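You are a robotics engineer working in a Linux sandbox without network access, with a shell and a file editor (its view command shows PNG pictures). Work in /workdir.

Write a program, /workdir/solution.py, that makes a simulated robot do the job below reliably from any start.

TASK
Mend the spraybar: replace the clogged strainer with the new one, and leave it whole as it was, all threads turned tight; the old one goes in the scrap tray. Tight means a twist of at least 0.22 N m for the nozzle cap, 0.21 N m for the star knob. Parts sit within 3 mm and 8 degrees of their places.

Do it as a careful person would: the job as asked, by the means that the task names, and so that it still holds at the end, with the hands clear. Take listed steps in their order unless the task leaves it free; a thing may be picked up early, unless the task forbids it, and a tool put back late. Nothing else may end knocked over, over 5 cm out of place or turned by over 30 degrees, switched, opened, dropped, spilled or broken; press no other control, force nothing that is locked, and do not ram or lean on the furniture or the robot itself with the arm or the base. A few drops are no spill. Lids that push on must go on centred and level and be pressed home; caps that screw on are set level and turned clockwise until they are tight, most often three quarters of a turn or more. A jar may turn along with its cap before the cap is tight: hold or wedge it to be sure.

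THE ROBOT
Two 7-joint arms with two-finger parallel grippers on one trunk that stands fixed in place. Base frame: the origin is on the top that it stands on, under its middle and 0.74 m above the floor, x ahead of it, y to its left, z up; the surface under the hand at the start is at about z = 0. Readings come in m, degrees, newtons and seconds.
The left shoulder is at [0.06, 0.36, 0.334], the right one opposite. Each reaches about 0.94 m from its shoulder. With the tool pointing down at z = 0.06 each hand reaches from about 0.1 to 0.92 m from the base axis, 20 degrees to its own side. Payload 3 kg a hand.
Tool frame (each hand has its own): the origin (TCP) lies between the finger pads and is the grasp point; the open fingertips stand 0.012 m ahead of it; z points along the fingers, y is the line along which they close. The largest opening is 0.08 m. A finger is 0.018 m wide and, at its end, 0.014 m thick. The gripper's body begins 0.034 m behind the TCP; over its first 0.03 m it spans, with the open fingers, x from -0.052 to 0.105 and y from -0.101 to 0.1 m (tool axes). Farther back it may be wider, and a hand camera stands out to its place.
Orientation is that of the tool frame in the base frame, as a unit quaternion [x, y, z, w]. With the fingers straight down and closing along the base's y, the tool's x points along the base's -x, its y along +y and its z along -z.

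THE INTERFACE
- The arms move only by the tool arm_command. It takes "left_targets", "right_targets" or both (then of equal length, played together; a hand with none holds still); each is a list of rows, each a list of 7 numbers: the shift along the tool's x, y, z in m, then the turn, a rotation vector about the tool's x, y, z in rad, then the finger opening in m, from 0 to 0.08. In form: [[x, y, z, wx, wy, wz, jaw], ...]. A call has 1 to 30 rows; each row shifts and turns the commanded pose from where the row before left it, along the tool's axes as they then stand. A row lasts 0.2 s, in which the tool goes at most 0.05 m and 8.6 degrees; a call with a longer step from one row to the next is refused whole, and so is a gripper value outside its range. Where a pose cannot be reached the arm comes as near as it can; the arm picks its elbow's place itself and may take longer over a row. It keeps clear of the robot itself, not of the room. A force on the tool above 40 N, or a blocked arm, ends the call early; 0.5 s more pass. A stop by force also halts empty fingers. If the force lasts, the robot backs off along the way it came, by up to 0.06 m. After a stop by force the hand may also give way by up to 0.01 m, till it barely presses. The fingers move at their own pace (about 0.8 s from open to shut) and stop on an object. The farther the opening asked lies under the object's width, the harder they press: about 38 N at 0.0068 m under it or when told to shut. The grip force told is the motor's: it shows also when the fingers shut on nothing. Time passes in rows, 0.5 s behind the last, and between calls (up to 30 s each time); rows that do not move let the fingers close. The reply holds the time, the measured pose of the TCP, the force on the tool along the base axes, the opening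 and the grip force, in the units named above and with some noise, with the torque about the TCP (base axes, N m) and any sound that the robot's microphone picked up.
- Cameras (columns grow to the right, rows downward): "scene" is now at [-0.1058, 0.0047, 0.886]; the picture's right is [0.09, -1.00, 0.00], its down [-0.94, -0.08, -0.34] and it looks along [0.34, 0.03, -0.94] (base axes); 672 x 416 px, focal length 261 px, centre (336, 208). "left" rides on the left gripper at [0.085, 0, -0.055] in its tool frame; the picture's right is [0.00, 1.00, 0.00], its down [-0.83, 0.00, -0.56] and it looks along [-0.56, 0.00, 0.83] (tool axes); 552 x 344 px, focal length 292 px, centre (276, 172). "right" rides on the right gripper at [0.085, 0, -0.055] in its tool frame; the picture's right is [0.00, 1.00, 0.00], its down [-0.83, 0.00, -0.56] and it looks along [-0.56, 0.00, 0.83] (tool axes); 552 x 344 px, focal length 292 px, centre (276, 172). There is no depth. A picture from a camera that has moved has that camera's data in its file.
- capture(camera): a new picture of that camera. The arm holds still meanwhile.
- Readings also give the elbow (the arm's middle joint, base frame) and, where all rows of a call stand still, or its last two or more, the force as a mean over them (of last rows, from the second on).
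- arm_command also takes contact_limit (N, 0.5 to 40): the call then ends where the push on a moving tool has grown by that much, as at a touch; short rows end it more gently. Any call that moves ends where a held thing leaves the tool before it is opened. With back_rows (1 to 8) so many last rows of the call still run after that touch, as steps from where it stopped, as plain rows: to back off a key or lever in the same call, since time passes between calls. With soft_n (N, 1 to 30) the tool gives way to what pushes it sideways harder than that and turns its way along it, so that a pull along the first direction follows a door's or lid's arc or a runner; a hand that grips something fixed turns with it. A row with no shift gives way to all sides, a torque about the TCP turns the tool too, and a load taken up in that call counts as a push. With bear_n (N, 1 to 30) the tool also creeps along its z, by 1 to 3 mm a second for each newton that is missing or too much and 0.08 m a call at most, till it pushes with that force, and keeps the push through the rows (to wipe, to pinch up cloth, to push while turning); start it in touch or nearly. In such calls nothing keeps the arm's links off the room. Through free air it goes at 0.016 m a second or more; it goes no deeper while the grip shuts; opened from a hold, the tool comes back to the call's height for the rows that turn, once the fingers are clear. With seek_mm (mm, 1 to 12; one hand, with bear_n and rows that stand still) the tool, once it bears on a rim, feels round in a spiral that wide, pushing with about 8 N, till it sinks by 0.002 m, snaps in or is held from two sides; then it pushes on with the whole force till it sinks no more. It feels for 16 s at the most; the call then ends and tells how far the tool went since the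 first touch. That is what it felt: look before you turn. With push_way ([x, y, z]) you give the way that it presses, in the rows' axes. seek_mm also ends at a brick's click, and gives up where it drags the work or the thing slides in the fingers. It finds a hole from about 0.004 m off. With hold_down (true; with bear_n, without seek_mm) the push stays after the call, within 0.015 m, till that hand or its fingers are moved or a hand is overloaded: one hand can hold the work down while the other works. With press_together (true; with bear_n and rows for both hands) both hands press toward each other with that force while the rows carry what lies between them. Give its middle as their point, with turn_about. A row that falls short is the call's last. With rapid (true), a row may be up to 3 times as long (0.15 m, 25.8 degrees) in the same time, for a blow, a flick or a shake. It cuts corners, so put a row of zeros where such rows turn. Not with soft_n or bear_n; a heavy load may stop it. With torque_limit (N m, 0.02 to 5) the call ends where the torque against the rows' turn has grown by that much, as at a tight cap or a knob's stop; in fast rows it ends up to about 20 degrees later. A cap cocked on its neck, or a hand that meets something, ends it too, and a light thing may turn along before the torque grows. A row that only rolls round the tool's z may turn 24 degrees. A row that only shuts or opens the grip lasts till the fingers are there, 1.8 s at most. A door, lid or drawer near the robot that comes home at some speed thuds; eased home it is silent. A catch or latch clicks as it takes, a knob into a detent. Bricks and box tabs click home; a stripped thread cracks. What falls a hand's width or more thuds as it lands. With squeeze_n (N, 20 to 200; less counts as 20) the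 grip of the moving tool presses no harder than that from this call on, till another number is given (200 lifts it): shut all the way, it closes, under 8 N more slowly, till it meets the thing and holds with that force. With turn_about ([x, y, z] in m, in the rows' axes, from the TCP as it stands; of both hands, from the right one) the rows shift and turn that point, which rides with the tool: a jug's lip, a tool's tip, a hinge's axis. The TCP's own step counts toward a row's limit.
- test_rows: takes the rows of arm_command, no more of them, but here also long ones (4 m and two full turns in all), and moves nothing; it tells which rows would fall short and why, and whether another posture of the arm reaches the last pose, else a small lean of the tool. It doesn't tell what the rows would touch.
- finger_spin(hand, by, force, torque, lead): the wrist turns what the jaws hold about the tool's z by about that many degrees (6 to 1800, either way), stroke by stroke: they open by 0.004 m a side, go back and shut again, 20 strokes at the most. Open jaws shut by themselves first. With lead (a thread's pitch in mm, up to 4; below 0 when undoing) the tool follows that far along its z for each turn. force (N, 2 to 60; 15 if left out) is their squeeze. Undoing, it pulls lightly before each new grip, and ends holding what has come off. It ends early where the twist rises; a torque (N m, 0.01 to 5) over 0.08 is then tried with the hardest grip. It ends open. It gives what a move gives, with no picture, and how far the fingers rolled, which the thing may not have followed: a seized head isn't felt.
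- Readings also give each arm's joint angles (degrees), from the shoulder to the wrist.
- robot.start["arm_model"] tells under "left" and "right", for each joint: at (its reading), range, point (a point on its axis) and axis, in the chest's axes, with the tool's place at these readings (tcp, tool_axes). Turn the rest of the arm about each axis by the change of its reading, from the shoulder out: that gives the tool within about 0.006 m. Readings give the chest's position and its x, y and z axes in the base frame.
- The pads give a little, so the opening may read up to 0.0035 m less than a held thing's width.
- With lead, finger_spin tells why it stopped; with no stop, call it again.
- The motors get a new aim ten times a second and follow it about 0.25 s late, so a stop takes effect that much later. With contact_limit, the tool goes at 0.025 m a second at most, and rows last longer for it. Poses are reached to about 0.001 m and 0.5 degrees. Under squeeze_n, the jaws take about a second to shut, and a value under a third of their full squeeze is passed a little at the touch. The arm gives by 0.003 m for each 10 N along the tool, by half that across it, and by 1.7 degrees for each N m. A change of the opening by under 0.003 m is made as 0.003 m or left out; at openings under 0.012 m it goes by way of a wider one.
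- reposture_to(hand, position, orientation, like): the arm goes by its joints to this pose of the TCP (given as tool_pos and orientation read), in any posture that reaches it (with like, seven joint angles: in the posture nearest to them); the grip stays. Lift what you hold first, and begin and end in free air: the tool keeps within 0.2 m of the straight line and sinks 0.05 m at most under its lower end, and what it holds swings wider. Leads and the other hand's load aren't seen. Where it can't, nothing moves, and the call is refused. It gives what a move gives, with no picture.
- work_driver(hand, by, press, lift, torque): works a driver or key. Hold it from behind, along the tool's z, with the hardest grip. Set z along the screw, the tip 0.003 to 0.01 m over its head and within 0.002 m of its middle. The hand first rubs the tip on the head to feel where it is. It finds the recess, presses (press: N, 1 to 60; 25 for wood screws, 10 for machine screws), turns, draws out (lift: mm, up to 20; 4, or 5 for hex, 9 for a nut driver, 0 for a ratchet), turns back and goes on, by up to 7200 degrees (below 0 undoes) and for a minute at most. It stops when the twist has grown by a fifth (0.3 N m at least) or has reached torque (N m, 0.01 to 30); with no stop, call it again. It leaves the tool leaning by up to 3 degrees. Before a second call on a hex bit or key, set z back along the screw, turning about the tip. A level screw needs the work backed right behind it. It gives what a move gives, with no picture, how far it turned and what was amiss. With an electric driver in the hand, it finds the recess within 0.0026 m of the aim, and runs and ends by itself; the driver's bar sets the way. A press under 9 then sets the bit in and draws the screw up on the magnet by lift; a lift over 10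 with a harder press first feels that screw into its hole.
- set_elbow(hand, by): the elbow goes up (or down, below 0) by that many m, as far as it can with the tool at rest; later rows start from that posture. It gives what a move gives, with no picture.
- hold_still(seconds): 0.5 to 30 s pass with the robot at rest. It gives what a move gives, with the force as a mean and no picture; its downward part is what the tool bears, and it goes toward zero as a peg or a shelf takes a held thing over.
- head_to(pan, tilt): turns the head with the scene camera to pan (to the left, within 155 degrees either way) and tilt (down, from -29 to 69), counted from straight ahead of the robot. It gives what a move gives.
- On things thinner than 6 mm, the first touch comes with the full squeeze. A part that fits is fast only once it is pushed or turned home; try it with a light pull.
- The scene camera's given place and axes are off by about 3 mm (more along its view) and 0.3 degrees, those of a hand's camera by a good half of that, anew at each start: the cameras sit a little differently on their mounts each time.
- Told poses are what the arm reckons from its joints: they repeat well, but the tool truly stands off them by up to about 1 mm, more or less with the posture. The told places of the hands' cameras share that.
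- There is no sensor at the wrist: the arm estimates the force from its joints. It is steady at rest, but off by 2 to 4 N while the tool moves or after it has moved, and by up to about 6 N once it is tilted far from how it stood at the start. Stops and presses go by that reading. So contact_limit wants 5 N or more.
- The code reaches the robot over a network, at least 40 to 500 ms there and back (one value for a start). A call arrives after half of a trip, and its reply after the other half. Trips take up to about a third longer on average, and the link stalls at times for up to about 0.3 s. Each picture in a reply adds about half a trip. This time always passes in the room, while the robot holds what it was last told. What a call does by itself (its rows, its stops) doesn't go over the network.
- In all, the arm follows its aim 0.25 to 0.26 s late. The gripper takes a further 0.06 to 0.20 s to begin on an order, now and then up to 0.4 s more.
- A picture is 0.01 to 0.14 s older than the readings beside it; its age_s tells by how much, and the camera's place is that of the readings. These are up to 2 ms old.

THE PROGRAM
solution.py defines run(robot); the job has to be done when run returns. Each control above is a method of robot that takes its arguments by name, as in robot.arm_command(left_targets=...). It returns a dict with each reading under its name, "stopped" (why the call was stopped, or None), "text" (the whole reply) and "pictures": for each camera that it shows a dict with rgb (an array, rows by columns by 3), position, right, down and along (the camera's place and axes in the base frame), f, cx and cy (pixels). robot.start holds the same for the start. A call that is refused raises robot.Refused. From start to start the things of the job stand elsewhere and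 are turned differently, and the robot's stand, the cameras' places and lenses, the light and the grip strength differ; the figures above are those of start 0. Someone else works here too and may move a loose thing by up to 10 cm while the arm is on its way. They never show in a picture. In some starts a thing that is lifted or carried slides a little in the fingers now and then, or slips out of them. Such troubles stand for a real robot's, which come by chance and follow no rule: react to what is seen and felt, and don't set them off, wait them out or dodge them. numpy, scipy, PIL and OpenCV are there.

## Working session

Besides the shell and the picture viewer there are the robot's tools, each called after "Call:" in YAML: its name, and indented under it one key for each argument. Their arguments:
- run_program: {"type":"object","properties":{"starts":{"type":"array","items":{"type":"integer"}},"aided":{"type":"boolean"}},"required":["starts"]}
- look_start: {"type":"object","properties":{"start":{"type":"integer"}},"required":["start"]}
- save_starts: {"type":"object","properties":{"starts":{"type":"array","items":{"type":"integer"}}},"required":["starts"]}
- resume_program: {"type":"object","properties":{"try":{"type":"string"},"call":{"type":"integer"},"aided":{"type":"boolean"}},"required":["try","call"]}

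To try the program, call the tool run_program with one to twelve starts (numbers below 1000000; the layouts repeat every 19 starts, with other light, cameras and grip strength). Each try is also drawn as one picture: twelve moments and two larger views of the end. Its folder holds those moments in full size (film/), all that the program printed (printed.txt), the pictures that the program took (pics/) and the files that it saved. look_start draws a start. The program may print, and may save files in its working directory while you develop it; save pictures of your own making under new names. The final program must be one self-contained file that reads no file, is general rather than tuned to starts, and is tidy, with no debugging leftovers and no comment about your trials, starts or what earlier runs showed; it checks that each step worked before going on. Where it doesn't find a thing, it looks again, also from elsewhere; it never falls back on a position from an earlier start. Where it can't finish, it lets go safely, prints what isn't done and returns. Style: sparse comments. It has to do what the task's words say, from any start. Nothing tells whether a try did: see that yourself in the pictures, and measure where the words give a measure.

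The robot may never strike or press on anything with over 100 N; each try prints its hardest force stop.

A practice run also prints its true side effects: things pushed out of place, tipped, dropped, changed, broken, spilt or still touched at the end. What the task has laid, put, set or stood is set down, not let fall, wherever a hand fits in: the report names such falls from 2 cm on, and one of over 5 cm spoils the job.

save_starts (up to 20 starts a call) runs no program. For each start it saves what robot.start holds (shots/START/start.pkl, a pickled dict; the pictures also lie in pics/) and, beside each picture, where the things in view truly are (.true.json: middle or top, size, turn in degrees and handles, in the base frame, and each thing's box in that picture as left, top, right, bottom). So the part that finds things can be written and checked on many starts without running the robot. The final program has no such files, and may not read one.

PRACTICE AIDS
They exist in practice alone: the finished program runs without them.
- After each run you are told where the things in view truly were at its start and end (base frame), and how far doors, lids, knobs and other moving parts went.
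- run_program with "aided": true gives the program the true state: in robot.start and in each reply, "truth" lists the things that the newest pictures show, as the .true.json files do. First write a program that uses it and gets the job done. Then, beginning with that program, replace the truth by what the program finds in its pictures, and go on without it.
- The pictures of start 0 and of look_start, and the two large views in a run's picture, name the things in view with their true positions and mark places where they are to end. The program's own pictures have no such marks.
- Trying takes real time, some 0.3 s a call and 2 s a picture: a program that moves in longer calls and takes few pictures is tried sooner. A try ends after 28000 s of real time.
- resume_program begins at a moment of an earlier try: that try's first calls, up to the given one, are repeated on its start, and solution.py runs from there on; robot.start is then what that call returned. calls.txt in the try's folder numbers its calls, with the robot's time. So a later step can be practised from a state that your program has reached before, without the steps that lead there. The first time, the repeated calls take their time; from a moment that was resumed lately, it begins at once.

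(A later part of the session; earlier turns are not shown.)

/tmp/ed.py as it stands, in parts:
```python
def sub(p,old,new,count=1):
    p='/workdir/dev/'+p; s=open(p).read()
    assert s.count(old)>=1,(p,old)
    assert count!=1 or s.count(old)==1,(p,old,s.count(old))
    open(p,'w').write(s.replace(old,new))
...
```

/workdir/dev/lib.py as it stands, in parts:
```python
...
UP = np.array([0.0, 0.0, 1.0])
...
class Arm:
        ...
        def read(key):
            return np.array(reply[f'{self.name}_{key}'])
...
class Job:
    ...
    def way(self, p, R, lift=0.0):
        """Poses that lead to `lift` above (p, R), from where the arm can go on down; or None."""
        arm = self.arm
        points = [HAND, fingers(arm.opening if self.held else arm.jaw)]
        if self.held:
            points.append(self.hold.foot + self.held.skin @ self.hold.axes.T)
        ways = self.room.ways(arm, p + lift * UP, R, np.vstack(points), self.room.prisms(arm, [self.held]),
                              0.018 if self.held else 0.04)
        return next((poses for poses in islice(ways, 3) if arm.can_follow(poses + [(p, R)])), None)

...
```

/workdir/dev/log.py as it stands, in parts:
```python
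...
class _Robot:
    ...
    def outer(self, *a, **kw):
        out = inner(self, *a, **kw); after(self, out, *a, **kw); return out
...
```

```bash
cd /workdir; cat dev/build.sh; cat dev/kin.py dev/view.py dev/arm.py
```

```text
cd /workdir/dev && cat kin.py view.py arm.py parts.py find.py room.py grip.py job.py > lib.py && cp lib.py ../solution.py
[ "$1" = final ] || cat log.py $1 >> ../solution.py
python -m pyflakes lib.py 2>/dev/null; python -c "import lib"
from contextlib import suppress
from dataclasses import dataclass, replace
from functools import partial
from itertools import combinations, islice, permutations
from typing import NamedTuple

import cv2
import numpy as np
from scipy.ndimage import maximum_filter1d
from scipy.optimize import least_squares
from scipy.spatial.transform import Rotation

UP = np.array([0.0, 0.0, 1.0])


def unit(v):
    return np.asarray(v, float) / np.linalg.norm(v)


def turn(vector):
    return Rotation.from_rotvec(vector).as_matrix()


def turn_of(matrix):
    return Rotation.from_matrix(matrix).as_rotvec()


def about_z(degrees):
    return turn(np.multiply.outer(np.radians(degrees), UP))


def about_x(degrees):
    return turn(np.multiply.outer(np.radians(degrees), [1.0, 0.0, 0.0]))


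def about_y(degrees):
    return turn(np.multiply.outer(np.radians(degrees), [0.0, 1.0, 0.0]))


def heading(vector):
    return np.degrees(np.arctan2(vector[1], vector[0]))


def apart(a, b):
    """The level distance between points."""
    return np.linalg.norm((np.asarray(a) - b)[..., :2], axis=-1)


def facing(yaw, tilt=0.0):
    """Tool axes: fingers down, the camera looking toward yaw; tilt > 0 swings the camera up."""
    return about_z(yaw) @ np.diag([-1.0, 1.0, -1.0]) @ about_y(tilt)


def swing(a, b):
    """The angle between orientations, in degrees."""
    return np.degrees(np.linalg.norm(turn_of(a @ b.T), axis=-1))


def wrap(degrees):
    return (degrees + 180.0) % 360.0 - 180.0


class Chain:
    """Forward and inverse kinematics of one arm, for many poses at once; angles in degrees."""

    def __init__(self, start, name):
        model = start['arm_model'][name]
        chest, axes = np.array(start['chest position']), np.array(start['chest axes'])
        self.side = 1 if name == 'left' else -1
        self.at = np.array(model['at'])
        self.low, self.high = np.array(model['range']).T
        self.points = chest + np.array(model['point']) @ axes
        self.axes = np.array([unit(a) for a in np.array(model['axis']) @ axes])
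        self.tcp = chest + np.array(model['tcp']) @ axes
        self.tool = Rotation.from_matrix((np.array(model['tool_axes']) @ axes).T).as_matrix()
        self.shoulder = self.points[0]

    def forward(self, q):
        q = np.radians(np.atleast_2d(q) - self.at)
        R, t = np.tile(np.eye(3), (len(q), 1, 1)), np.zeros((len(q), 3))
        points, axes = [], []
        for k in range(7):
            points.append(t + R @ self.points[k])
            axes.append(R @ self.axes[k])
            R = R @ turn(q[:, k:k + 1] * self.axes[k])
            t = points[-1] - R @ self.points[k]
        return t + R @ self.tcp, R @ self.tool, np.stack(points, 1), np.stack(axes, 1)

    def bearing(self, p):
        d = np.atleast_2d(p) - self.shoulder
        return np.degrees(np.arctan2(d[:, 1], d[:, 0]))

    def seed(self, p, R):
        """The plain elbow-up posture nearest to each pose."""
        bearing = self.bearing(p)
        yaw = np.degrees(np.arctan2(-R[:, 0, 1], R[:, 1, 1]))
        middle = (self.low[6] + self.high[6]) / 2
        q = np.tile([0.0, 20.0, 0.0, 120.0, 0.0, 40.0, 0.0], (len(bearing), 1))
        q[:, 0] = -self.side * bearing
        q[:, 6] = middle + wrap(self.side * (yaw - bearing) - middle)
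        return q

    def inverse(self, p, R, q=None, margin=5.0):
        """Joint angles for each pose, and whether they reach it."""
        p, R = np.atleast_2d(p), np.reshape(R, (-1, 3, 3))
        q = self.seed(p, R) if q is None else np.array(np.broadcast_to(q, (len(p), 7)), float)
        low, high = self.low + margin, self.high - margin
        high[2] = max(50.0, np.abs(q[:, 2]).max() + 5)
        low[2] = -high[2]
        weight = np.ones((len(p), 7))
        for _ in range(40):
            at, axes_now, points, axes = self.forward(q)
            miss = np.hstack([p - at, 0.3 * turn_of(R @ axes_now.transpose(0, 2, 1))])
            good = np.linalg.norm(miss, axis=1) < 5e-4
            if good.all():
                break
            J = np.concatenate([np.cross(axes, at[:, None] - points), 0.3 * axes], 2) * weight[..., None]
            gain = np.linalg.solve(J.transpose(0, 2, 1) @ J + 2e-4 * np.eye(6), miss[..., None])
            step = np.degrees((J @ gain)[..., 0]) * weight
            q += step / np.maximum(1.0, np.abs(step).max(1, keepdims=True) / 15.0)
            weight = np.where((q < low) | (q > high), 0.2, np.minimum(1.0, weight * 1.3))
            q = np.clip(q, low, high)
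        return q, good

    def trace(self, p, R, q):
        """Joint angles along a track of poses, each posture following from the one before."""
        track = [q]
        for pose in zip(p, R):
            track.append(self.inverse(*pose, track[-1], margin=1.0)[0][0])
        return np.array(track[1:])


# Hue range in degrees and least saturation, after balancing on the grey bench.
COLOURS = {
    'red': (-14, 9, 0.40),
    'orange': (9, 27, 0.62),
    'wood': (14, 33, 0.24),
    'brown': (12, 38, 0.16),
    'gold': (33, 66, 0.27),
    'blue': (200, 238, 0.33),
}


class View:
    """One picture with its camera; `mount` corrects the camera's told place and turn."""

    def __init__(self, picture, gain=None, mount=np.zeros(6)):
        rgb = np.asarray(picture['rgb'], np.float32)
        self.gain = self.balance(rgb) if gain is None else gain
        self.rgb = cv2.GaussianBlur(rgb, (0, 0), 0.7) * np.float32(self.gain / 255)
        self.hue, _, self.value = cv2.split(cv2.cvtColor(self.rgb, cv2.COLOR_RGB2HSV))
        self.white = self.rgb.min(2)
        self.saturation = (self.value - self.white) / (self.value + 0.03)
        self.f = picture['f']
        self.centre = np.array([picture['cx'], picture['cy']]) - 0.5
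        self.told_at = np.array(picture['position'], float)
        self.told_axes = Rotation.from_matrix(
            np.array([picture['right'], picture['down'], picture['along']]).T).as_matrix()
        self.remount(mount)

    @staticmethod
    def balance(rgb):
        pixels = rgb[::3, ::3].reshape(-1, 3) + 1.0
        pixels = pixels[(pixels.min(1) > 30) & (pixels.max(1) < 235)]
        ratios = np.log(pixels / pixels[:, 1:2])
        grey = np.median(ratios, 0)
        for _ in range(3):
            grey = np.median(ratios[np.abs(ratios - grey).max(1) < 0.08], 0)
        return np.exp(-grey)

    def remount(self, mount):
        self.at = self.told_at + self.told_axes @ mount[:3]
        self.axes = self.told_axes @ turn(mount[3:])

    def project(self, points):
        seen = (np.asarray(points) - self.at) @ self.axes
        return self.centre + self.f * seen[..., :2] / np.maximum(seen[..., 2:], 1e-3)

    def on_level(self, pixels, z):
        flat = (np.asarray(pixels, float) - self.centre) / self.f
        rays = np.concatenate([flat, np.ones_like(flat[..., :1])], -1) @ self.axes.T
        return self.at + rays * (z - self.at[2]) / np.minimum(rays[..., 2:], -1e-3)

    def inside(self, pixels, border=2):
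        return ((pixels >= border) & (pixels <= np.array(self.hue.shape[::-1]) - 1 - border)).all(-1)

    @staticmethod
    def lookup(image, pixels):
        grid = np.float32(pixels.clip(-9, 9999)).reshape(len(pixels), -1, 2)
        values = cv2.remap(image, grid, None, cv2.INTER_LINEAR, borderMode=cv2.BORDER_REPLICATE)
        return values.reshape(pixels.shape[:-1] + image.shape[2:])

    def mask(self, colour):
        low, high, least = COLOURS[colour]
        mask = ((self.hue - low) % 360 < high - low) & (self.saturation > least)
        chroma = (self.value - self.white) * mask
        return mask & (chroma > 0.42 * cv2.dilate(chroma, np.ones((5, 5), np.uint8)))

    def masks(self, colour):
        if colour in COLOURS:
            return [self.mask(colour)]
        around = cv2.medianBlur(np.uint8(255 * self.value.clip(0, 1)), 151) / 255
        dull = (self.saturation < 0.3) | (self.value < 0.3 * around)
        return [(self.value < share * around) & dull for share in (0.5, 0.62, 0.74)]

    def patches(self, colour, window=True, least=12):
        """Outlines of the patches of a colour, as pixels."""
        kernel = np.ones((3, 3), np.uint8)
        closed = [cv2.morphologyEx(np.uint8(mask & window), cv2.MORPH_CLOSE, kernel) for mask in self.masks(colour)]
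        outlines = [outline for mask in closed
                    for outline in cv2.findContours(mask, cv2.RETR_EXTERNAL, cv2.CHAIN_APPROX_NONE)[0]]
        return [outline[:, 0].astype(float) for outline in outlines if cv2.contourArea(outline) >= least]


CAMERA_AT = np.array([0.085, 0.0, -0.055])
CAMERA_ALONG = unit([-0.561, 0.0, 0.828])
HOVER = 0.035
READY_JOINTS = [25.0, -35.0, 0.0, 150.0, 0.0, 65.0, -20.0]
PARKED_JOINTS = [15.0, -20.0, -90.0, 120.0, -22.0, 75.0, -45.0]


class Trouble(Exception):
    """A step that did not work."""


class Arm:
    """One arm: its readings and the pose that it was last told."""

    def __init__(self, robot, name):
        self.robot, self.name = robot, name
        self.chain = Chain(robot.start, name)
        self.ready = [v[0] for v in self.chain.forward(READY_JOINTS)[:2]]
        self.note(robot.start)
        self.told = self.p, self.R
        self.jaw = self.opening
        self.gain = self.mount = None
        self.knocks = 0

    def note(self, reply):
        def read(key):
            return np.array(reply[f'{self.name}_{key}'])
        self.reply = reply
        self.p, self.R = read('tool_pos'), Rotation.from_quat(read('orientation')).as_matrix()
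        self.q = read('joint angles')
        self.opening, self.squeeze = float(read('opening')), float(read('finger_force'))
        return reply

    @property
    def yaw(self):
        return heading([self.R[1, 1], -self.R[0, 1]])

    @property
    def twisted(self):
        """Whether the upper arm has rolled far out of its plain posture."""
        return abs(self.q[2]) > 75

    @property
    def back(self):
        """Upward along the faces of the jaws."""
        across = self.told[1][:, 1]
        return unit(UP - across[2] * across)

    def rows(self, poses, step):
        p0, R0 = self.told
        rows = []
        for p, R in poses:
            spin = turn_of(R0.T @ R)
            sinking = min(p0[2], 0.2) - p[2]
            count = int(max(np.linalg.norm(p - p0) / step, sinking / 0.013, np.linalg.norm(spin) / np.radians(8.3))) + 1
            for k in range(count):
                shift = (R0 @ turn(spin * k / count)).T @ (p - p0) / count
                rows.append([float(v) for v in (*shift, *(spin / count), self.jaw)])
            p0, R0 = p, R
        return rows

    def can_follow(self, poses):
        """Asks the robot whether the poses are all in reach and clear of its own body."""
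        poses = [poses[k] for k in np.unique(np.linspace(0, len(poses) - 1, 30).round().astype(int))]
        rows = [[float(v) for v in (*(R0.T @ (p - p0)), *turn_of(R0.T @ R), self.jaw)]
                for (p0, R0), (p, R) in zip([self.told, *poses], poses)]
        try:
            return 'fall short' not in self.robot.test_rows(**{f'{self.name}_targets': rows})['text']
        except self.robot.Refused:
            return False

    def follow(self, poses, step=0.045, jaw=None, rest=0, **options):
        """Runs through the poses; tells whether the last one was reached without a stop."""
        if jaw is not None:
            self.jaw = float(np.clip(jaw, 0.0, 0.08))
        rows = self.rows(poses, step) + [[0.0] * 6 + [self.jaw]] * rest
        for k in range(0, len(rows), 30):
            reply = self.note(self.robot.arm_command(**{f'{self.name}_targets': rows[k:k + 30]}, **options))
            if reply['stopped'] or 'out of reach' in reply['text']:
                self.told = self.p, self.R
                self.knocks += 'passed its limit' in reply['text']
                return False
        self.told = poses[-1]
        return True

    def move(self, p, R=None, **options):
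        return self.follow([(np.array(p, float), self.told[1] if R is None else R)], **options)

    def shift(self, by, **options):
        return self.move(self.told[0] + by, **options)

    def withdraw(self):
        p, R = self.told
        return self.follow([(p + HOVER / 2 * (self.back + k * UP), R) for k in (0, 1)], step=0.012)

    def settle(self, p, R, within=0.0004):
        """Moves through free air to the pose and takes out what is left of the error."""
        reached = self.move(p, R, step=0.02)
        for _ in range(3):
            if not reached or max(np.linalg.norm(self.p - p), 0.12 * np.linalg.norm(turn_of(self.R.T @ R))) < within:
                break
            self.told = self.p, self.R
            reached = self.move(p, R)
        return reached

    def posture(self, joints):
        p, R = (v[0] for v in self.chain.forward(joints)[:2])
        self.note(self.robot.reposture_to(hand=self.name, position=p.tolist(), like=list(joints),
                                          orientation=Rotation.from_matrix(R).as_quat().tolist()))
        self.told = (self.p, self.R) if self.reply['stopped'] else (p, R)

    def spin(self, **options):
        reply = self.note(self.robot.finger_spin(hand=self.name, **options))
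        self.told = self.p, self.R
        self.jaw = 0.0 if self.squeeze > 5 else self.opening
        return reply

    def look(self):
        picture = self.robot.capture(camera=self.name)['pictures'][self.name]
        view = View(picture, self.gain, np.zeros(6) if self.mount is None else self.mount)
        self.gain = view.gain
        return view

    def sweep(self, p1, R1, q1, via=None, straight=False):
        """Poses along straight lines or along arcs round the shoulder.

        The tool rolls the way that the last joint allows; with a via, it does so there."""
        (p0, R0), hub = self.told, self.chain.shoulder
        swing = self.chain.bearing(p1)[0] - self.chain.bearing(p0)[0]
        roll = self.chain.side * (q1[6] - self.q[6]) + swing
        change = R1 @ R0.T
        roll += wrap(heading([change[0, 0] + change[1, 1], change[1, 0] - change[0, 1]]) - roll)
        lean = turn_of(R0.T @ about_z(-roll) @ R1)
        if not straight:
            roll -= swing
        stops = [(p0, 0), (p1, 1)] if via is None else [(p0, 0), (via, 0), (via, 1), (p1, 1)]
        keys = np.array([[apart(p, hub), self.chain.bearing(p)[0], share, *p] for p, share in stops])
        track = [keys[:1]]
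        for a, b in zip(keys, keys[1:]):
            r, bearing, share = np.abs(b - a)[:3]
            degrees = bearing + share * (abs(roll) + np.degrees(np.linalg.norm(lean)))
            count = int(max(np.hypot(r, np.radians(bearing) * b[0]) / 0.025, degrees / 8.0)) + 1
            track.append(np.linspace(a, b, count + 1)[1:])
        track = np.vstack(track)
        (r, bearing, share), p = track[:, :3].T, track[:, 3:]
        if not straight:
            p[1:-1] = (hub + r[:, None] * about_z(bearing)[:, :, 0])[1:-1]
        R = about_z(share * roll + (bearing - bearing[0]) * (not straight)) @ R0 @ turn(share[:, None] * lean)
        return p, R, self.q + share[:, None] * (q1 - self.q)
```

```bash
cd /workdir; cat dev/parts.py dev/find.py
```

```text
@dataclass(frozen=True)
class Kind:
    """The shape of a thing; heights count along its axis from its foot."""
    height: float
    radius: float
    colour: str = ''
    length: float = 0.0   # of things that aren't round
    profile: tuple = ()   # (height, radius) of the circles that outline it
    patch: tuple = ()     # the same for its coloured portion, if that is not all of it
    rims: tuple = ()      # the same for the circles that show as edges
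    faces: tuple = ()     # the same for those on its two ends
    rests: tuple = ((90, 13),)  # for each way to rest: its axis's slope, and from how far off it settles there
    width: float = 0.0    # between the jaws
    band: tuple = ()      # heights between which it has that width
    grip: float = 0.0     # height of the TCP in an upright grip
    lowest: float = 0.0   # height that the fingers stay above
    seat: float = 0.0     # height of its foot over the bench when it is in place
    entry: float = 0.0    # how far above that it first meets the bar
    thread: float = 0.0   # how far above that its thread starts
    pitch: float = 0.0    # mm a turn
    slant: float = 2.0    # degrees that the tool may lean from its axis while it is put in place
    short: float = 0.004  # how far above its seat, or the start of its thread, it counts as entered


KNOB = Kind(0.018, 0.016, 'gold',
            profile=((0.0, 0.0088), (0.006, 0.0153), (0.018, 0.0153)), patch=((0.018, 0.0083),),
            rims=((0.0, 0.0088), (0.006, 0.015), (0.018, 0.015)),
            faces=((0.0, 0.004), (0.0184, 0.0042), (0.0184, 0.0083)),
            rests=((90, 28), (0, 28), (-90, 28)), width=0.031, band=(0.007, 0.017), grip=0.016, lowest=0.003,
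            seat=0.096, entry=0.010, thread=0.007, pitch=1.25, short=0.002)
KNOB_BODY = replace(KNOB, colour='black', patch=())
CAP = Kind(0.030, 0.017, 'gold',
           profile=((0.0, 0.016), (0.0015, 0.017), (0.0255, 0.017), (0.03, 0.014)),
           rims=((0.001, 0.0172), (0.0265, 0.0172), (0.03, 0.0145)), faces=((0.0, 0.0127), (0.03, 0.007)),
           rests=((90, 28), (0, 28), (-90, 28)), width=0.034, band=(0.01, 0.026), grip=0.024, lowest=0.005,
           seat=0.060, entry=0.042, thread=0.008, pitch=3.0)
TIP = Kind(0.024, 0.0105, 'gold',
           profile=((0.0, 0.004), (0.005, 0.0105), (0.008, 0.0105), (0.021, 0.0063), (0.024, 0.0045)),
           rims=((0.005, 0.0104), (0.008, 0.0104), (0.024, 0.0046)), faces=((0.024, 0.002),),
           rests=((90, 13), (52, 13), (-16, 13)), width=0.0125, band=(0.01, 0.021), grip=0.0215, lowest=0.009,
           seat=0.078, entry=0.005, slant=16, short=0.0028)
STRAINER = Kind(0.034, 0.0105, 'blue',
                profile=((0.0, 0.0068), (0.0255, 0.0105), (0.034, 0.0105)),
                patch=((0.0235, 0.0065), (0.0255, 0.0105), (0.034, 0.0105)),
                rims=((0.0, 0.0065), (0.025, 0.0106), (0.034, 0.0104)), faces=((0.034, 0.0046),),
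                rests=((90, 13), (8, 40), (-90, 20)), width=0.021, band=(0.026, 0.034), grip=0.0375, lowest=0.02,
                seat=0.049, entry=0.026, slant=47, short=0.012)
CLOGGED = replace(STRAINER, colour='brown', patch=(), grip=0.0388, lowest=0.0266)
GUARD = Kind(0.014, 0.025, length=0.412,
             width=0.05, band=(0.003, 0.014), grip=0.016, lowest=0.002, seat=0.082, entry=0.024)
TRAY = Kind(0.028, 0.055, 'red', length=0.13)
BLOCK = Kind(0.03, 0.035, 'wood', length=0.09)

TRAY_FLOOR = 0.004
BENCH_HALF = 0.75
STUDS = np.array([-0.188, 0.188])
NOZZLES = np.array([-0.135, -0.045, 0.045, 0.135])


def circle(radius, z=0.0, count=24):
    angles = np.arange(count) * 2 * np.pi / count
    return np.stack([radius * np.cos(angles), radius * np.sin(angles), np.full(count, z)], 1)


def lattice(*ranges):
    return np.stack(np.meshgrid(*ranges, indexing='ij'), -1).reshape(-1, len(ranges))


class Prism(NamedTuple):
    """An upright box, grown sideways by a radius."""
    middle: np.ndarray
    top: float
    axes: np.ndarray = np.eye(3)
    half: tuple = (0.0, 0.0)
    radius: float = 0.0
    bottom: float = 0.0


class Part:
    """A loose thing: where its foot is, how it is turned, and where on the bar it belongs."""

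    def __init__(self, name, kind, foot=None):
        self.name, self.kind = name, kind
        self.foot, self.axes, self.mounted = foot, np.eye(3), False
        self.seat = self.finder = None
        self.overturned, self.failed_arms = False, []
        x, y, levels = kind.length / 2, kind.radius, (0.0, kind.height)
        if kind.length:
            self.skin = lattice(np.linspace(-x, x, 25), [-y, 0, y], [0.0])
            self.outline = lattice([-x + 0.002, x - 0.002], [-y + 0.002, y - 0.002], levels)
        else:
            self.skin = np.vstack([circle(r, z, 12) for z, r in kind.profile])
            self.outline = np.vstack([circle(r, z) for z, r in kind.patch or kind.profile])

    def assign(self, place, axes, mounted=True):
        self.seat = np.array([place[0], place[1], self.kind.seat])
        if mounted:
            self.foot, self.axes, self.mounted = self.seat, axes, True

    def flatten(self):
        self.foot, self.axes = self.foot * [1, 1, 0], about_z(heading(self.axes[:, 0]))

    def rise(self, axes):
        """How high its foot is over its lowest point when it is so turned."""
        return -(axes[..., 2, :] @ self.skin.T).min(-1)

    @property
    def middle(self):
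        return self.foot + self.axes[:, 2] * self.kind.height / 2

    @property
    def standing(self):
        return abs(self.axes[2, 2]) > 0.95

    def prism(self):
        kind = self.kind
        if kind.length:
            top = self.foot[2] + (self.outline @ self.axes[2]).max()
            return Prism(self.middle, top, about_z(heading(self.axes[:, 0])), (kind.length / 2, kind.radius))
        top = self.foot[2] + (self.skin @ self.axes[2]).max()
        half = 0.0 if self.standing else kind.height / 2 - kind.radius / 2
        return Prism(self.middle, top, about_z(heading(self.axes[:, 2])), (half, 0.0), kind.radius)

    def lane(self):
        """Its prism, drawn out lengthwise as far as it may have to be slid."""
        prism = self.prism()
        return prism._replace(half=(prism.half[0] + 0.7 * self.kind.length, prism.half[1]))

    def solids(self):
        whole = self.prism()
        if self.kind is not TRAY:
            return [whole]
        walls = (0.004, whole.half[1]), (whole.half[0], 0.004)
        return [whole._replace(middle=whole.middle + side * (whole.half[k] - 0.004) * whole.axes[:, k], half=walls[k])
                for k in (0, 1) for side in (-1, 1)]


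DIRECTIONS = circle(1.0)[:, :2]
BLEED = -0.2


def fit_outline(view, patch, part, pose_of, start, spread):
    """Fits the pose's parameters so that the part's outline matches the patch; gives them and the misfit."""
    reach = patch @ DIRECTIONS.T
    usable = view.inside(patch[reach.argmax(0)])
    if usable.sum() < 12:
        return np.array(start), np.inf

    def misses(x):
        foot, axes = pose_of(x)
        model = (view.project(foot + part.outline @ axes.T) @ DIRECTIONS.T).max(0)
        return np.r_[(model + BLEED - reach.max(0))[usable], (x - start) / spread]

    fit = least_squares(misses, start, loss='soft_l1', f_scale=0.7, x_scale=spread, max_nfev=30)
    size = np.ptp(reach, axis=0).mean()
    return fit.x, np.abs(fit.fun[:-len(start)]).mean() / (0.6 + 0.02 * size)


def resting_fits(view, patch, part, place, level):
    """(Misfit, foot, axes) for each way that the part may rest on that level near the place."""
    centre = part.outline[:, 2].mean()
    for slope, _ in part.kind.rests:
        lean = about_y(90 - slope)
        z = level + part.rise(lean)

        def pose_of(x):
            axes = about_z(x[2]) @ lean
            return np.array([x[0], x[1], z]) - axes[:, 2] * [1, 1, 0] * centre, axes
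        for start in (0, 60, 120) if part.kind.length else (0,) if abs(slope) == 90 else range(0, 360, 60):
            x, misfit = fit_outline(view, patch, part, pose_of, [*place[:2], start], [0.1, 0.1, 400.0])
            yield misfit + 0.1 * (slope != 90), *pose_of(x)


def patch_fits(view, looks, within, solids, supports):
    """Resting fits for patches of the part's colour and size, near its last place and not on known solids."""
    span = np.linalg.norm(np.ptp(looks.outline, axis=0))
    for patch in view.patches(looks.kind.colour):
        for support in (None, *supports):
            level = support.top if support else 0.0
            place = view.on_level((patch.min(0) + patch.max(0)) / 2, level + looks.outline[:, 2].mean())
            size = np.linalg.norm(np.ptp(patch, axis=0)) * ((place - view.at) @ view.axes[:, 2]) / view.f
            if (0.5 < size / span < 1.6 and (looks.foot is None or apart(place, looks.foot) < within)
                    and not (support and distance(place * [1, 1, 0], [support]))
                    and distance(np.linspace(view.at, place, 80), solids, 0.001).all()):
                yield from resting_fits(view, patch, looks, place, level)


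def end_agrees(view, kind, foot, axes):
    """Whether the end that faces the camera shows what that end has: the cap's mouth or hole, the knob's brass boss."""
    front = unit(view.at - foot - kind.height / 2 * axes[:, 2]) @ axes[:, 2]
    if kind not in (CAP, KNOB) or abs(front) < 0.25:
        return True
    z = kind.height * (front > 0)
    if kind is CAP:
        feet = foot + lattice(*[np.linspace(-0.0015, 0.0015, 7)] * 2, [0]) @ axes.T
        mouth, hole = (edge_match(view, feet, axes[None], ring_edge(radius, z), 1.5, signed=False)[0].max()
                       for _, radius in kind.faces)
        return (hole > mouth) == (front > 0)
    rings = np.array([circle(0.0062, z), circle(0.0105, z)])
    boss, body = view.lookup(view.value, view.project(foot + rings @ axes.T))
    return (np.percentile(boss, 25) > 1.55 * np.median(body)) == (front > 0)


def coloured(view, part, foot, axes):
    """Whether the picture has the part's colour where the part would show."""
    pixels = view.project(foot + np.linspace(part.outline.mean(0), part.outline, 8)[2:-1] @ axes.T)
    seen = view.inside(pixels)
    share = 0.35 if axes[2, 2] > -0.9 else 0.25
    return view.lookup(np.float32(view.mask(part.kind.colour)), pixels)[seen].sum() > share * seen.sum()


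def find_resting(view, part, within, solids, supports):
    """(Misfit, foot, axes) of what looks most like the part, on the bench or on one of the supports."""
    kind, fits = part.kind, list(patch_fits(view, part, within, solids, supports))
    if kind is KNOB:
        fits = [fit for fit in fits if unit(view.at - fit[1]) @ fit[2][:, 2] > 0.3]
        fits += patch_fits(view, Part(part.name, KNOB_BODY, part.foot), within, solids, supports)
    if kind.rims and part.foot is not None:
        match, foot, axes = refine(view, part, part.foot, part.axes, np.eye(3), [0.004, 0.004, 0.001, 0])
        if match > 0.5 and view.inside(view.project(foot + part.outline @ axes.T)).mean() > 0.5:
            fits.append((0.55, foot, axes))
    fits = [fit for fit in fits if fit[0] < 1.6 and end_agrees(view, kind, *fit[1:])
            and (kind.length or kind is KNOB or coloured(view, part, *fit[1:]))]
    fits = sorted(fits, key=lambda fit: fit[0])[:8]
    if kind.rims:
        matches = [refine(view, part, *fit[1:], np.eye(3), [0.001, 0.001, 0.001, 0], 2)[0] for fit in fits]
        fits = [(fit[0] + 0.6 - 1.2 * match, *fit[1:]) for fit, match in zip(fits, matches)]
    return min(fits, key=lambda fit: fit[0], default=(np.inf, None, None))


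def patch_at(view, part, foot, axes, margin):
    """The largest patch of the part's colour within the margin round where it should show."""
    pixels = view.project(foot + part.outline @ axes.T)
    grow = view.f * margin / ((foot - view.at) @ view.axes[:, 2])
    window = np.zeros(view.hue.shape, np.uint8)
    corners = (pixels[:, None] + grow * DIRECTIONS).reshape(-1, 2).clip(-2000, 2000)
    cv2.fillConvexPoly(window, cv2.convexHull(corners.astype(np.int32)), 1)
    return max(view.patches(part.kind.colour, window > 0), key=len, default=None)


def find_level(view, part, foot, margin=0.008):
    """The foot of an upright part near the given one and at its height, and the misfit."""
    patch = patch_at(view, part, foot, np.eye(3), margin)
    if patch is None:
        return foot, np.inf
    x, misfit = fit_outline(view, patch, part, lambda x: (foot + [*x, 0], np.eye(3)), [0.0, 0.0], [0.1, 0.1])
    return foot + [*x, 0], misfit


def find_bar(view):
    """(Count of brass spots that fit, middle, heading) for the row of knobs and tips."""
    spots = [view.on_level(p.mean(0), 0.104) for p in view.patches('gold', least=8) if len(p) < 70]
    marks = np.sort(np.r_[STUDS, NOZZLES])
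    best = 0, None, None
    for a, b in permutations(spots, 2):
        along = unit(b - a)
        for first, second in combinations(marks, 2):
            if along[1] > 0 and second - first > 0.2 and abs(apart(a, b) - second + first) < 0.012:
                middle = (a + b) / 2 - along * (first + second) / 2
                miss = apart((middle + np.outer(marks, along))[:, None], np.array(spots)).min(1)
                count = np.maximum(0, 1 - (miss / 0.012) ** 2).sum()
                if count > best[0]:
                    best = count, middle * [1, 1, 0], heading(along)
    return best


def edge_match(view, feet, axes, edges, gap, signed=True, lowest_row=np.inf):
    """For each pose, the summed step across the edges (point, tangent) that are in view, and their count.

    Signed, it is the step in whiteness toward the edges' left; else any step in colour."""
    pixels, ahead = (view.project(feet[:, None] + (edges[0] + along * edges[1]) @ axes.transpose(0, 2, 1))
                     for along in (0.0, 0.001))
    left = (ahead - pixels)[..., ::-1] * [1, -1]
    left *= gap / (np.linalg.norm(left, axis=-1, keepdims=True) + 1e-9)
    a, b = (view.lookup(view.white if signed else view.rgb, pixels + way * left) for way in (1, -1))
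    if signed:
        step = (a - b) / (a + b + 0.05) / 0.1
    else:
        step = np.linalg.norm(a - b, axis=-1) / (np.linalg.norm(a + b, axis=-1) + 0.1) / 0.12
    seen = view.inside(pixels, gap) & ((pixels[..., 1] < lowest_row) | (np.abs(pixels[..., 0] - view.centre[0]) < 70))
    return (np.tanh(step) * seen).sum(1), seen.sum(1)


def climb(score, start, steps, reach, rounds):
    """Searches a grid of parameters for the best score, then ever finer ones round the best."""
    best, steps = np.array(start, float), np.array(steps, float)
    for level in range(rounds):
        counts = np.minimum(reach, 2) if level else reach
        grid = best + lattice(*[np.arange(-n, n + 1) for n in counts]) * steps / 2 ** level
        scores = np.concatenate([score(chunk, level) for chunk in np.array_split(grid, len(grid) // 1500 + 1)])
        best = grid[scores.argmax()]
    return best, scores.max()


def line_edge(a, b, count):
    return np.linspace(a, b, count), np.tile(unit(np.subtract(b, a)), (count, 1))


def ring_edge(radius, z, x=0.0, count=24):
    """Runs anticlockwise, or clockwise if the radius is below zero."""
    return circle(abs(radius), z, count) + (x, 0, 0), np.cross(UP, circle(np.sign(radius), 0, count))


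def joined(edges):
    return tuple(np.vstack(column) for column in zip(*edges))


LEAFLET_SLOPE = np.array([0.0, -0.134, 0.265])
LEAFLET_BASE = lattice(np.linspace(-0.2, 0.2, 9), [-0.012, -0.04, -0.07], [0.0])
LEAFLET_EDGES = joined([line_edge((0.205, 0, 0), (-0.205, 0, 0), 24),
                        line_edge((-0.21, 0, 0), 0.45 * LEAFLET_SLOPE + (-0.21, 0, 0), 9),
                        line_edge(0.45 * LEAFLET_SLOPE + (0.21, 0, 0), (0.21, 0, 0), 9)])
# By whether the guard lies upside down, with its holes at the bottom.
GUARD_EDGES = {overturned: joined(
    [line_edge((0.2 * s, 0.025 * s, GUARD.height), (-0.2 * s, 0.025 * s, GUARD.height), 60) for s in (-1, 1)]
    + [line_edge((0.206 * s, -0.02 * s, web), (0.206 * s, 0.02 * s, web), 10) for s in (-1, 1)]
    + [ring_edge(-r, web - 0.001, x) for xs, r in ((NOZZLES, 0.0095), (STUDS, 0.0065)) for x in xs])
    for overturned, web in ((False, GUARD.height), (True, 0.002))}


def rims_in_sight(view, part, foot, axes):
    kind = part.kind
    if kind is GUARD:
        return GUARD_EDGES[part.overturned]
    points, tangents = joined([ring_edge(r, z) for z, r in kind.rims + kind.faces])
    sight = (view.at - foot) @ axes - points
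    seen = (points * sight)[:, :2].sum(1) > 0
    seen[24 * len(kind.rims):] = False
    seen |= (points[:, 2] > 0.8 * kind.height) == (sight[:, 2] > 0)
    return points[seen], tangents[seen]


def refine(view, part, foot, axes, frame, leeway, rounds=3):
    """(Share of its edges that show, foot, axes) for a thing near the given pose.

    It may be off by the leeway: along the frame's three axes, and in degrees about the frame's y."""
    edges, middle = rims_in_sight(view, part, foot, axes), foot + axes[:, 2] * part.kind.height / 2
    steps = np.array([0.0008, 0.0008, 0.0008, 1.0 if part.kind is GUARD else 3.0])

    def poses(x):
        swing = turn(np.radians(x[:, 3:]) * frame[:, 1])
        return middle + swing @ (foot - middle) + x[:, :3] @ frame.T, swing @ axes

    def score(x, level):
        total, count = edge_match(view, *poses(x), edges, 1.2 if level else 1.8, signed=False)
        return total / (count + 3) - 0.06 * ((x / (np.array(leeway) + 1e-9)) ** 2).sum(1)
    x, match = climb(score, np.zeros(4), steps, np.ceil(leeway / steps), rounds)
    return match, *(v[0] for v in poses(x[None]))


def flat_poses(x):
    return x * [1, 1, 0], about_z(x[:, 2])


def find_leaflet(views, foot, axes, reach, solids):
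    """(Match, foot, axes) of the standing leaflet's lower edge, within so many steps of the pose and off the solids."""
    def score(x, level):
        feet, turns = flat_poses(x)
        free = distance(feet[:, None] + LEAFLET_BASE @ turns.transpose(0, 2, 1), solids, 0.01).min(1) > 0
        gaps = [max(1.5, 6 / 2 ** level)] if level else [6, 14]  # the wide one tells a sheet from a shadow's line
        steps = sum(edge_match(view, feet, turns, LEAFLET_EDGES, gap, lowest_row=240)[0]
                    for view in views for gap in gaps)
        return free * steps - 250 * apart(feet, foot) / reach[1]
    x, match = climb(score, [*foot[:2], heading(axes[:, 0])], [0.016, 0.016, 4.0], reach, 4)
    return match, x * [1, 1, 0], about_z(x[2])


def guard_match(views, edges, feet, axes, gap, flank=0.0):
    """The share of the edges that show; a long edge that faces the camera is looked for lower by `flank`."""
    points, tangents = edges
    sides = points[:, 1] * (np.abs(points[:, 1]) == GUARD.radius)

    def match(view):
        toward = np.outer(((view.at - feet) * axes[..., 1]).sum(1), sides)
        lowered = points - flank * (toward > GUARD.radius ** 2)[..., None] * UP if flank else points
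        return edge_match(view, feet, axes, (lowered, tangents), gap, lowest_row=240)
    total, count = np.sum([match(view) for view in views], 0)
    return total / (count + 20)


def find_guard(view, edges, foot, axes, within):
    """(Share of its edges that show, foot, axes) of the guard, shifted and turned in its own plane."""
    scale = np.linalg.norm(foot - view.at) / view.f
    step = max(within / 14, 1.5 * scale)

    def poses(x):
        return foot + (x * [1, 1, 0]) @ axes.T, axes @ about_z(x[:, 2])
    x, match = climb(lambda x, level: guard_match([view], edges, *poses(x), max(1.5, 0.8 * step / scale / 2 ** level)),
                     np.zeros(3), [step, step, np.degrees(step / 0.15)], (int(within / step) + 1,) * 3, 5)
    return match, *(v[0] for v in poses(x[None]))


def gauge_guard(views, overturned, foot, axes):
    """The same for a guard that may rest on other things; in the first picture it seems to lie at the given pose."""
    def poses(x):
        along, heights, aside, roll = x[:, :1], x[:, 1:3], x[:, 3:5], x[:, 5]
        ends = foot + np.stack([along + [-0.15, 0.15], aside, 0 * aside + GUARD.height], -1) @ axes.T
        ends += (views[0].at - ends) * (heights / (views[0].at[2] - GUARD.height))[..., None]
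        run = (ends[:, 1] - ends[:, 0]).T
        turned = about_z(heading(run)) @ about_y(-heading([np.hypot(*run[:2]), run[2]])) @ about_x(roll)
        return ends.mean(1) - GUARD.height * turned[..., 2], turned

    def fine(flank):
        return climb(lambda x, level: guard_match(views, edges, *poses(x), max(1.5, 4.0 / 2 ** level), flank), rough,
                     [0.003, 0.005, 0.005, 0.002, 0.002, 10.0], (1, 2, 2, 1, 1, 5 if flank else 2), 4)
    edges = GUARD_EDGES[overturned]
    sparse = [column[::3] for column in edges]
    rough, _ = climb(lambda x, level: guard_match(views, sparse, *poses(x), 6.0 / 2 ** level), [0, 0.06, 0.06, 0, 0, 0],
                     [0.01, 0.015, 0.015, 0.007, 0.007, 0], (22, 4, 4, 2, 2, 0), 2)
    x, match = max(map(fine, [0.0] if overturned else [0.0, GUARD.height]), key=lambda fit: fit[1])
    return match, *(v[0] for v in poses(x[None]))
```

```bash
cd /workdir; export OMP_NUM_THREADS=1; cat > /tmp/e1.py <<'EOF'
exec(open('/tmp/ed.py').read())
sub('job.py', """            points.append(self.hold.foot + self.held.skin @ self.hold.axes.T)
""", """            skin = self.hold.foot + self.held.skin @ self.hold.axes.T
            # Held off its middle, a long part may droop.
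            points.append(skin + np.outer(0.6 * np.maximum(0, skin[:, 0] * self.hold.foot[0]), UP))
""")
EOF
python /tmp/e1.py; sh dev/build.sh; awk 'length>120' dev/lib.py; python /tmp/unused.py; cd dev; (timeout 560 python fake.py 0 0 1 2 3 4 5 6 7 8 9 > /tmp/f1.txt 2>&1 &) ; timeout 560 python fake.py 0 10 11 12 13 14 15 16 17 18 > /tmp/f2.txt 2>&1; sleep 5; cut -c1-170 /tmp/f1.txt /tmp/f2.txt | tail -60
```

```text
unused: ['__init__', '_']
layout 0
   rows 1068 cpu 9 ikfails 0 gaps [0.109 0.106] top {'right': 0.14, 'left ': 0.14, 'guard': 0.14, 'cap': 0.15, 'tip': 0.12, 'clogg': 0.16, 'new s': 0.16}
layout 1
   rows 947 cpu 8 ikfails 0 gaps [0.125 0.18 ] top {'right': 0.14, 'left ': 0.14, 'guard': 0.14, 'cap': 0.14, 'tip': 0.12, 'clogg': 0.17, 'new s': 0.16}
layout 2
   rows 981 cpu 7 ikfails 0 gaps [0.114 0.111] top {'right': 0.14, 'left ': 0.14, 'guard': 0.3, 'cap': 0.14, 'tip': 0.12, 'clogg': 0.15, 'new s': 0.16}
layout 3
   rows 962 cpu 6 ikfails 0 gaps [0.127 0.116] top {'right': 0.14, 'left ': 0.14, 'guard': 0.16, 'cap': 0.14, 'tip': 0.12, 'clogg': 0.16, 'new s': 0.13}
layout 4
   rows 878 cpu 6 ikfails 0 gaps [0.128 0.107] top {'right': 0.14, 'left ': 0.14, 'guard': 0.14, 'cap': 0.14, 'tip': 0.12, 'clogg': 0.15, 'new s': 0.13}
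layout 5
   rows 1070 cpu 15 ikfails 0 gaps [0.091 0.096] top {'right': 0.14, 'left ': 0.14, 'guard': 0.19, 'cap': 0.14, 'tip': 0.12, 'clogg': 0.16, 'new s': 0.14}
layout 6
   rows 979 cpu 9 ikfails 0 gaps [0.147 0.154] top {'right': 0.14, 'left ': 0.14, 'guard': 0.14, 'cap': 0.14, 'tip': 0.12, 'clogg': 0.15, 'new s': 0.14}
layout 7
   rows 971 cpu 7 ikfails 0 gaps [0.128 0.112] top {'right': 0.14, 'left ': 0.14, 'guard': 0.14, 'cap': 0.14, 'tip': 0.12, 'clogg': 0.16, 'new s': 0.13}
layout 8
   rows 854 cpu 6 ikfails 0 gaps [0.131 0.121] top {'right': 0.14, 'left ': 0.14, 'guard': 0.14, 'cap': 0.14, 'tip': 0.12, 'clogg': 0.14, 'new s': 0.14}
layout 9
   rows 1048 cpu 7 ikfails 0 gaps [0.123 0.104] top {'right': 0.14, 'left ': 0.14, 'guard': 0.14, 'cap': 0.14, 'tip': 0.12, 'clogg': 0.16, 'new s': 0.13}
layout 10
   rows 1012 cpu 12 ikfails 0 gaps [0.127 0.106] top {'right': 0.14, 'left ': 0.14, 'guard': 0.14, 'cap': 0.14, 'tip': 0.12, 'clogg': 0.16, 'new s': 0.13}
layout 11
   rows 1131 cpu 16 ikfails 0 gaps [0.134 0.108] top {'right': 0.14, 'left ': 0.14, 'guard': 0.25, 'cap': 0.14, 'tip': 0.12, 'clogg': 0.13, 'new s': 0.16}
layout 12
   rows 990 cpu 7 ikfails 0 gaps [0.087 0.106] top {'right': 0.14, 'left ': 0.14, 'guard': 0.14, 'cap': 0.14, 'tip': 0.12, 'clogg': 0.16, 'new s': 0.13}
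layout 13
   rows 898 cpu 7 ikfails 0 gaps [0.135 0.125] top {'right': 0.14, 'left ': 0.14, 'guard': 0.14, 'cap': 0.14, 'tip': 0.12, 'clogg': 0.14, 'new s': 0.16}
layout 14
   rows 1091 cpu 14 ikfails 0 gaps [0.126 0.107] top {'right': 0.14, 'left ': 0.14, 'guard': 0.14, 'cap': 0.14, 'tip': 0.12, 'clogg': 0.16, 'new s': 0.14}
layout 15
   rows 902 cpu 7 ikfails 0 gaps [0.122 0.104] top {'right': 0.14, 'left ': 0.14, 'guard': 0.14, 'cap': 0.14, 'tip': 0.12, 'clogg': 0.14, 'new s': 0.13}
layout 16
   rows 969 cpu 7 ikfails 0 gaps [0.067 0.104] top {'right': 0.14, 'left ': 0.14, 'guard': 0.14, 'cap': 0.14, 'tip': 0.12, 'clogg': 0.16, 'new s': 0.16}
layout 17
   rows 951 cpu 6 ikfails 0 gaps [0.103 0.121] top {'right': 0.14, 'left ': 0.14, 'guard': 0.25, 'cap': 0.14, 'tip': 0.12, 'clogg': 0.16, 'new s': 0.13}
layout 18
   rows 1050 cpu 7 ikfails 0 gaps [0.108 0.103] top {'right': 0.14, 'left ': 0.14, 'guard': 0.14, 'cap': 0.14, 'tip': 0.12, 'clogg': 0.14, 'new s': 0.16}
```

```bash
cd /workdir; sh dev/build.sh final; cp solution.py /tmp/final_v2.py; wc solution.py; grep -nE "open\(|pickle|truth|_log|/workdir" solution.py; tail -16 solution.py
```

```text
 1870 11416 93352 solution.py
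            self.arm.withdraw()
        if self.arm:
            self.home()


def run(robot):
    job = Job(robot)
    steps = job.steps()
    try:
        while steps:
            steps[0][1]()
            steps.pop(0)
    except Exception as trouble:
        print(f'Stopped: {trouble}. Not done:', '; '.join(name for name, _ in steps))
    with suppress(Trouble, robot.Refused):
        job.stand_down()
```

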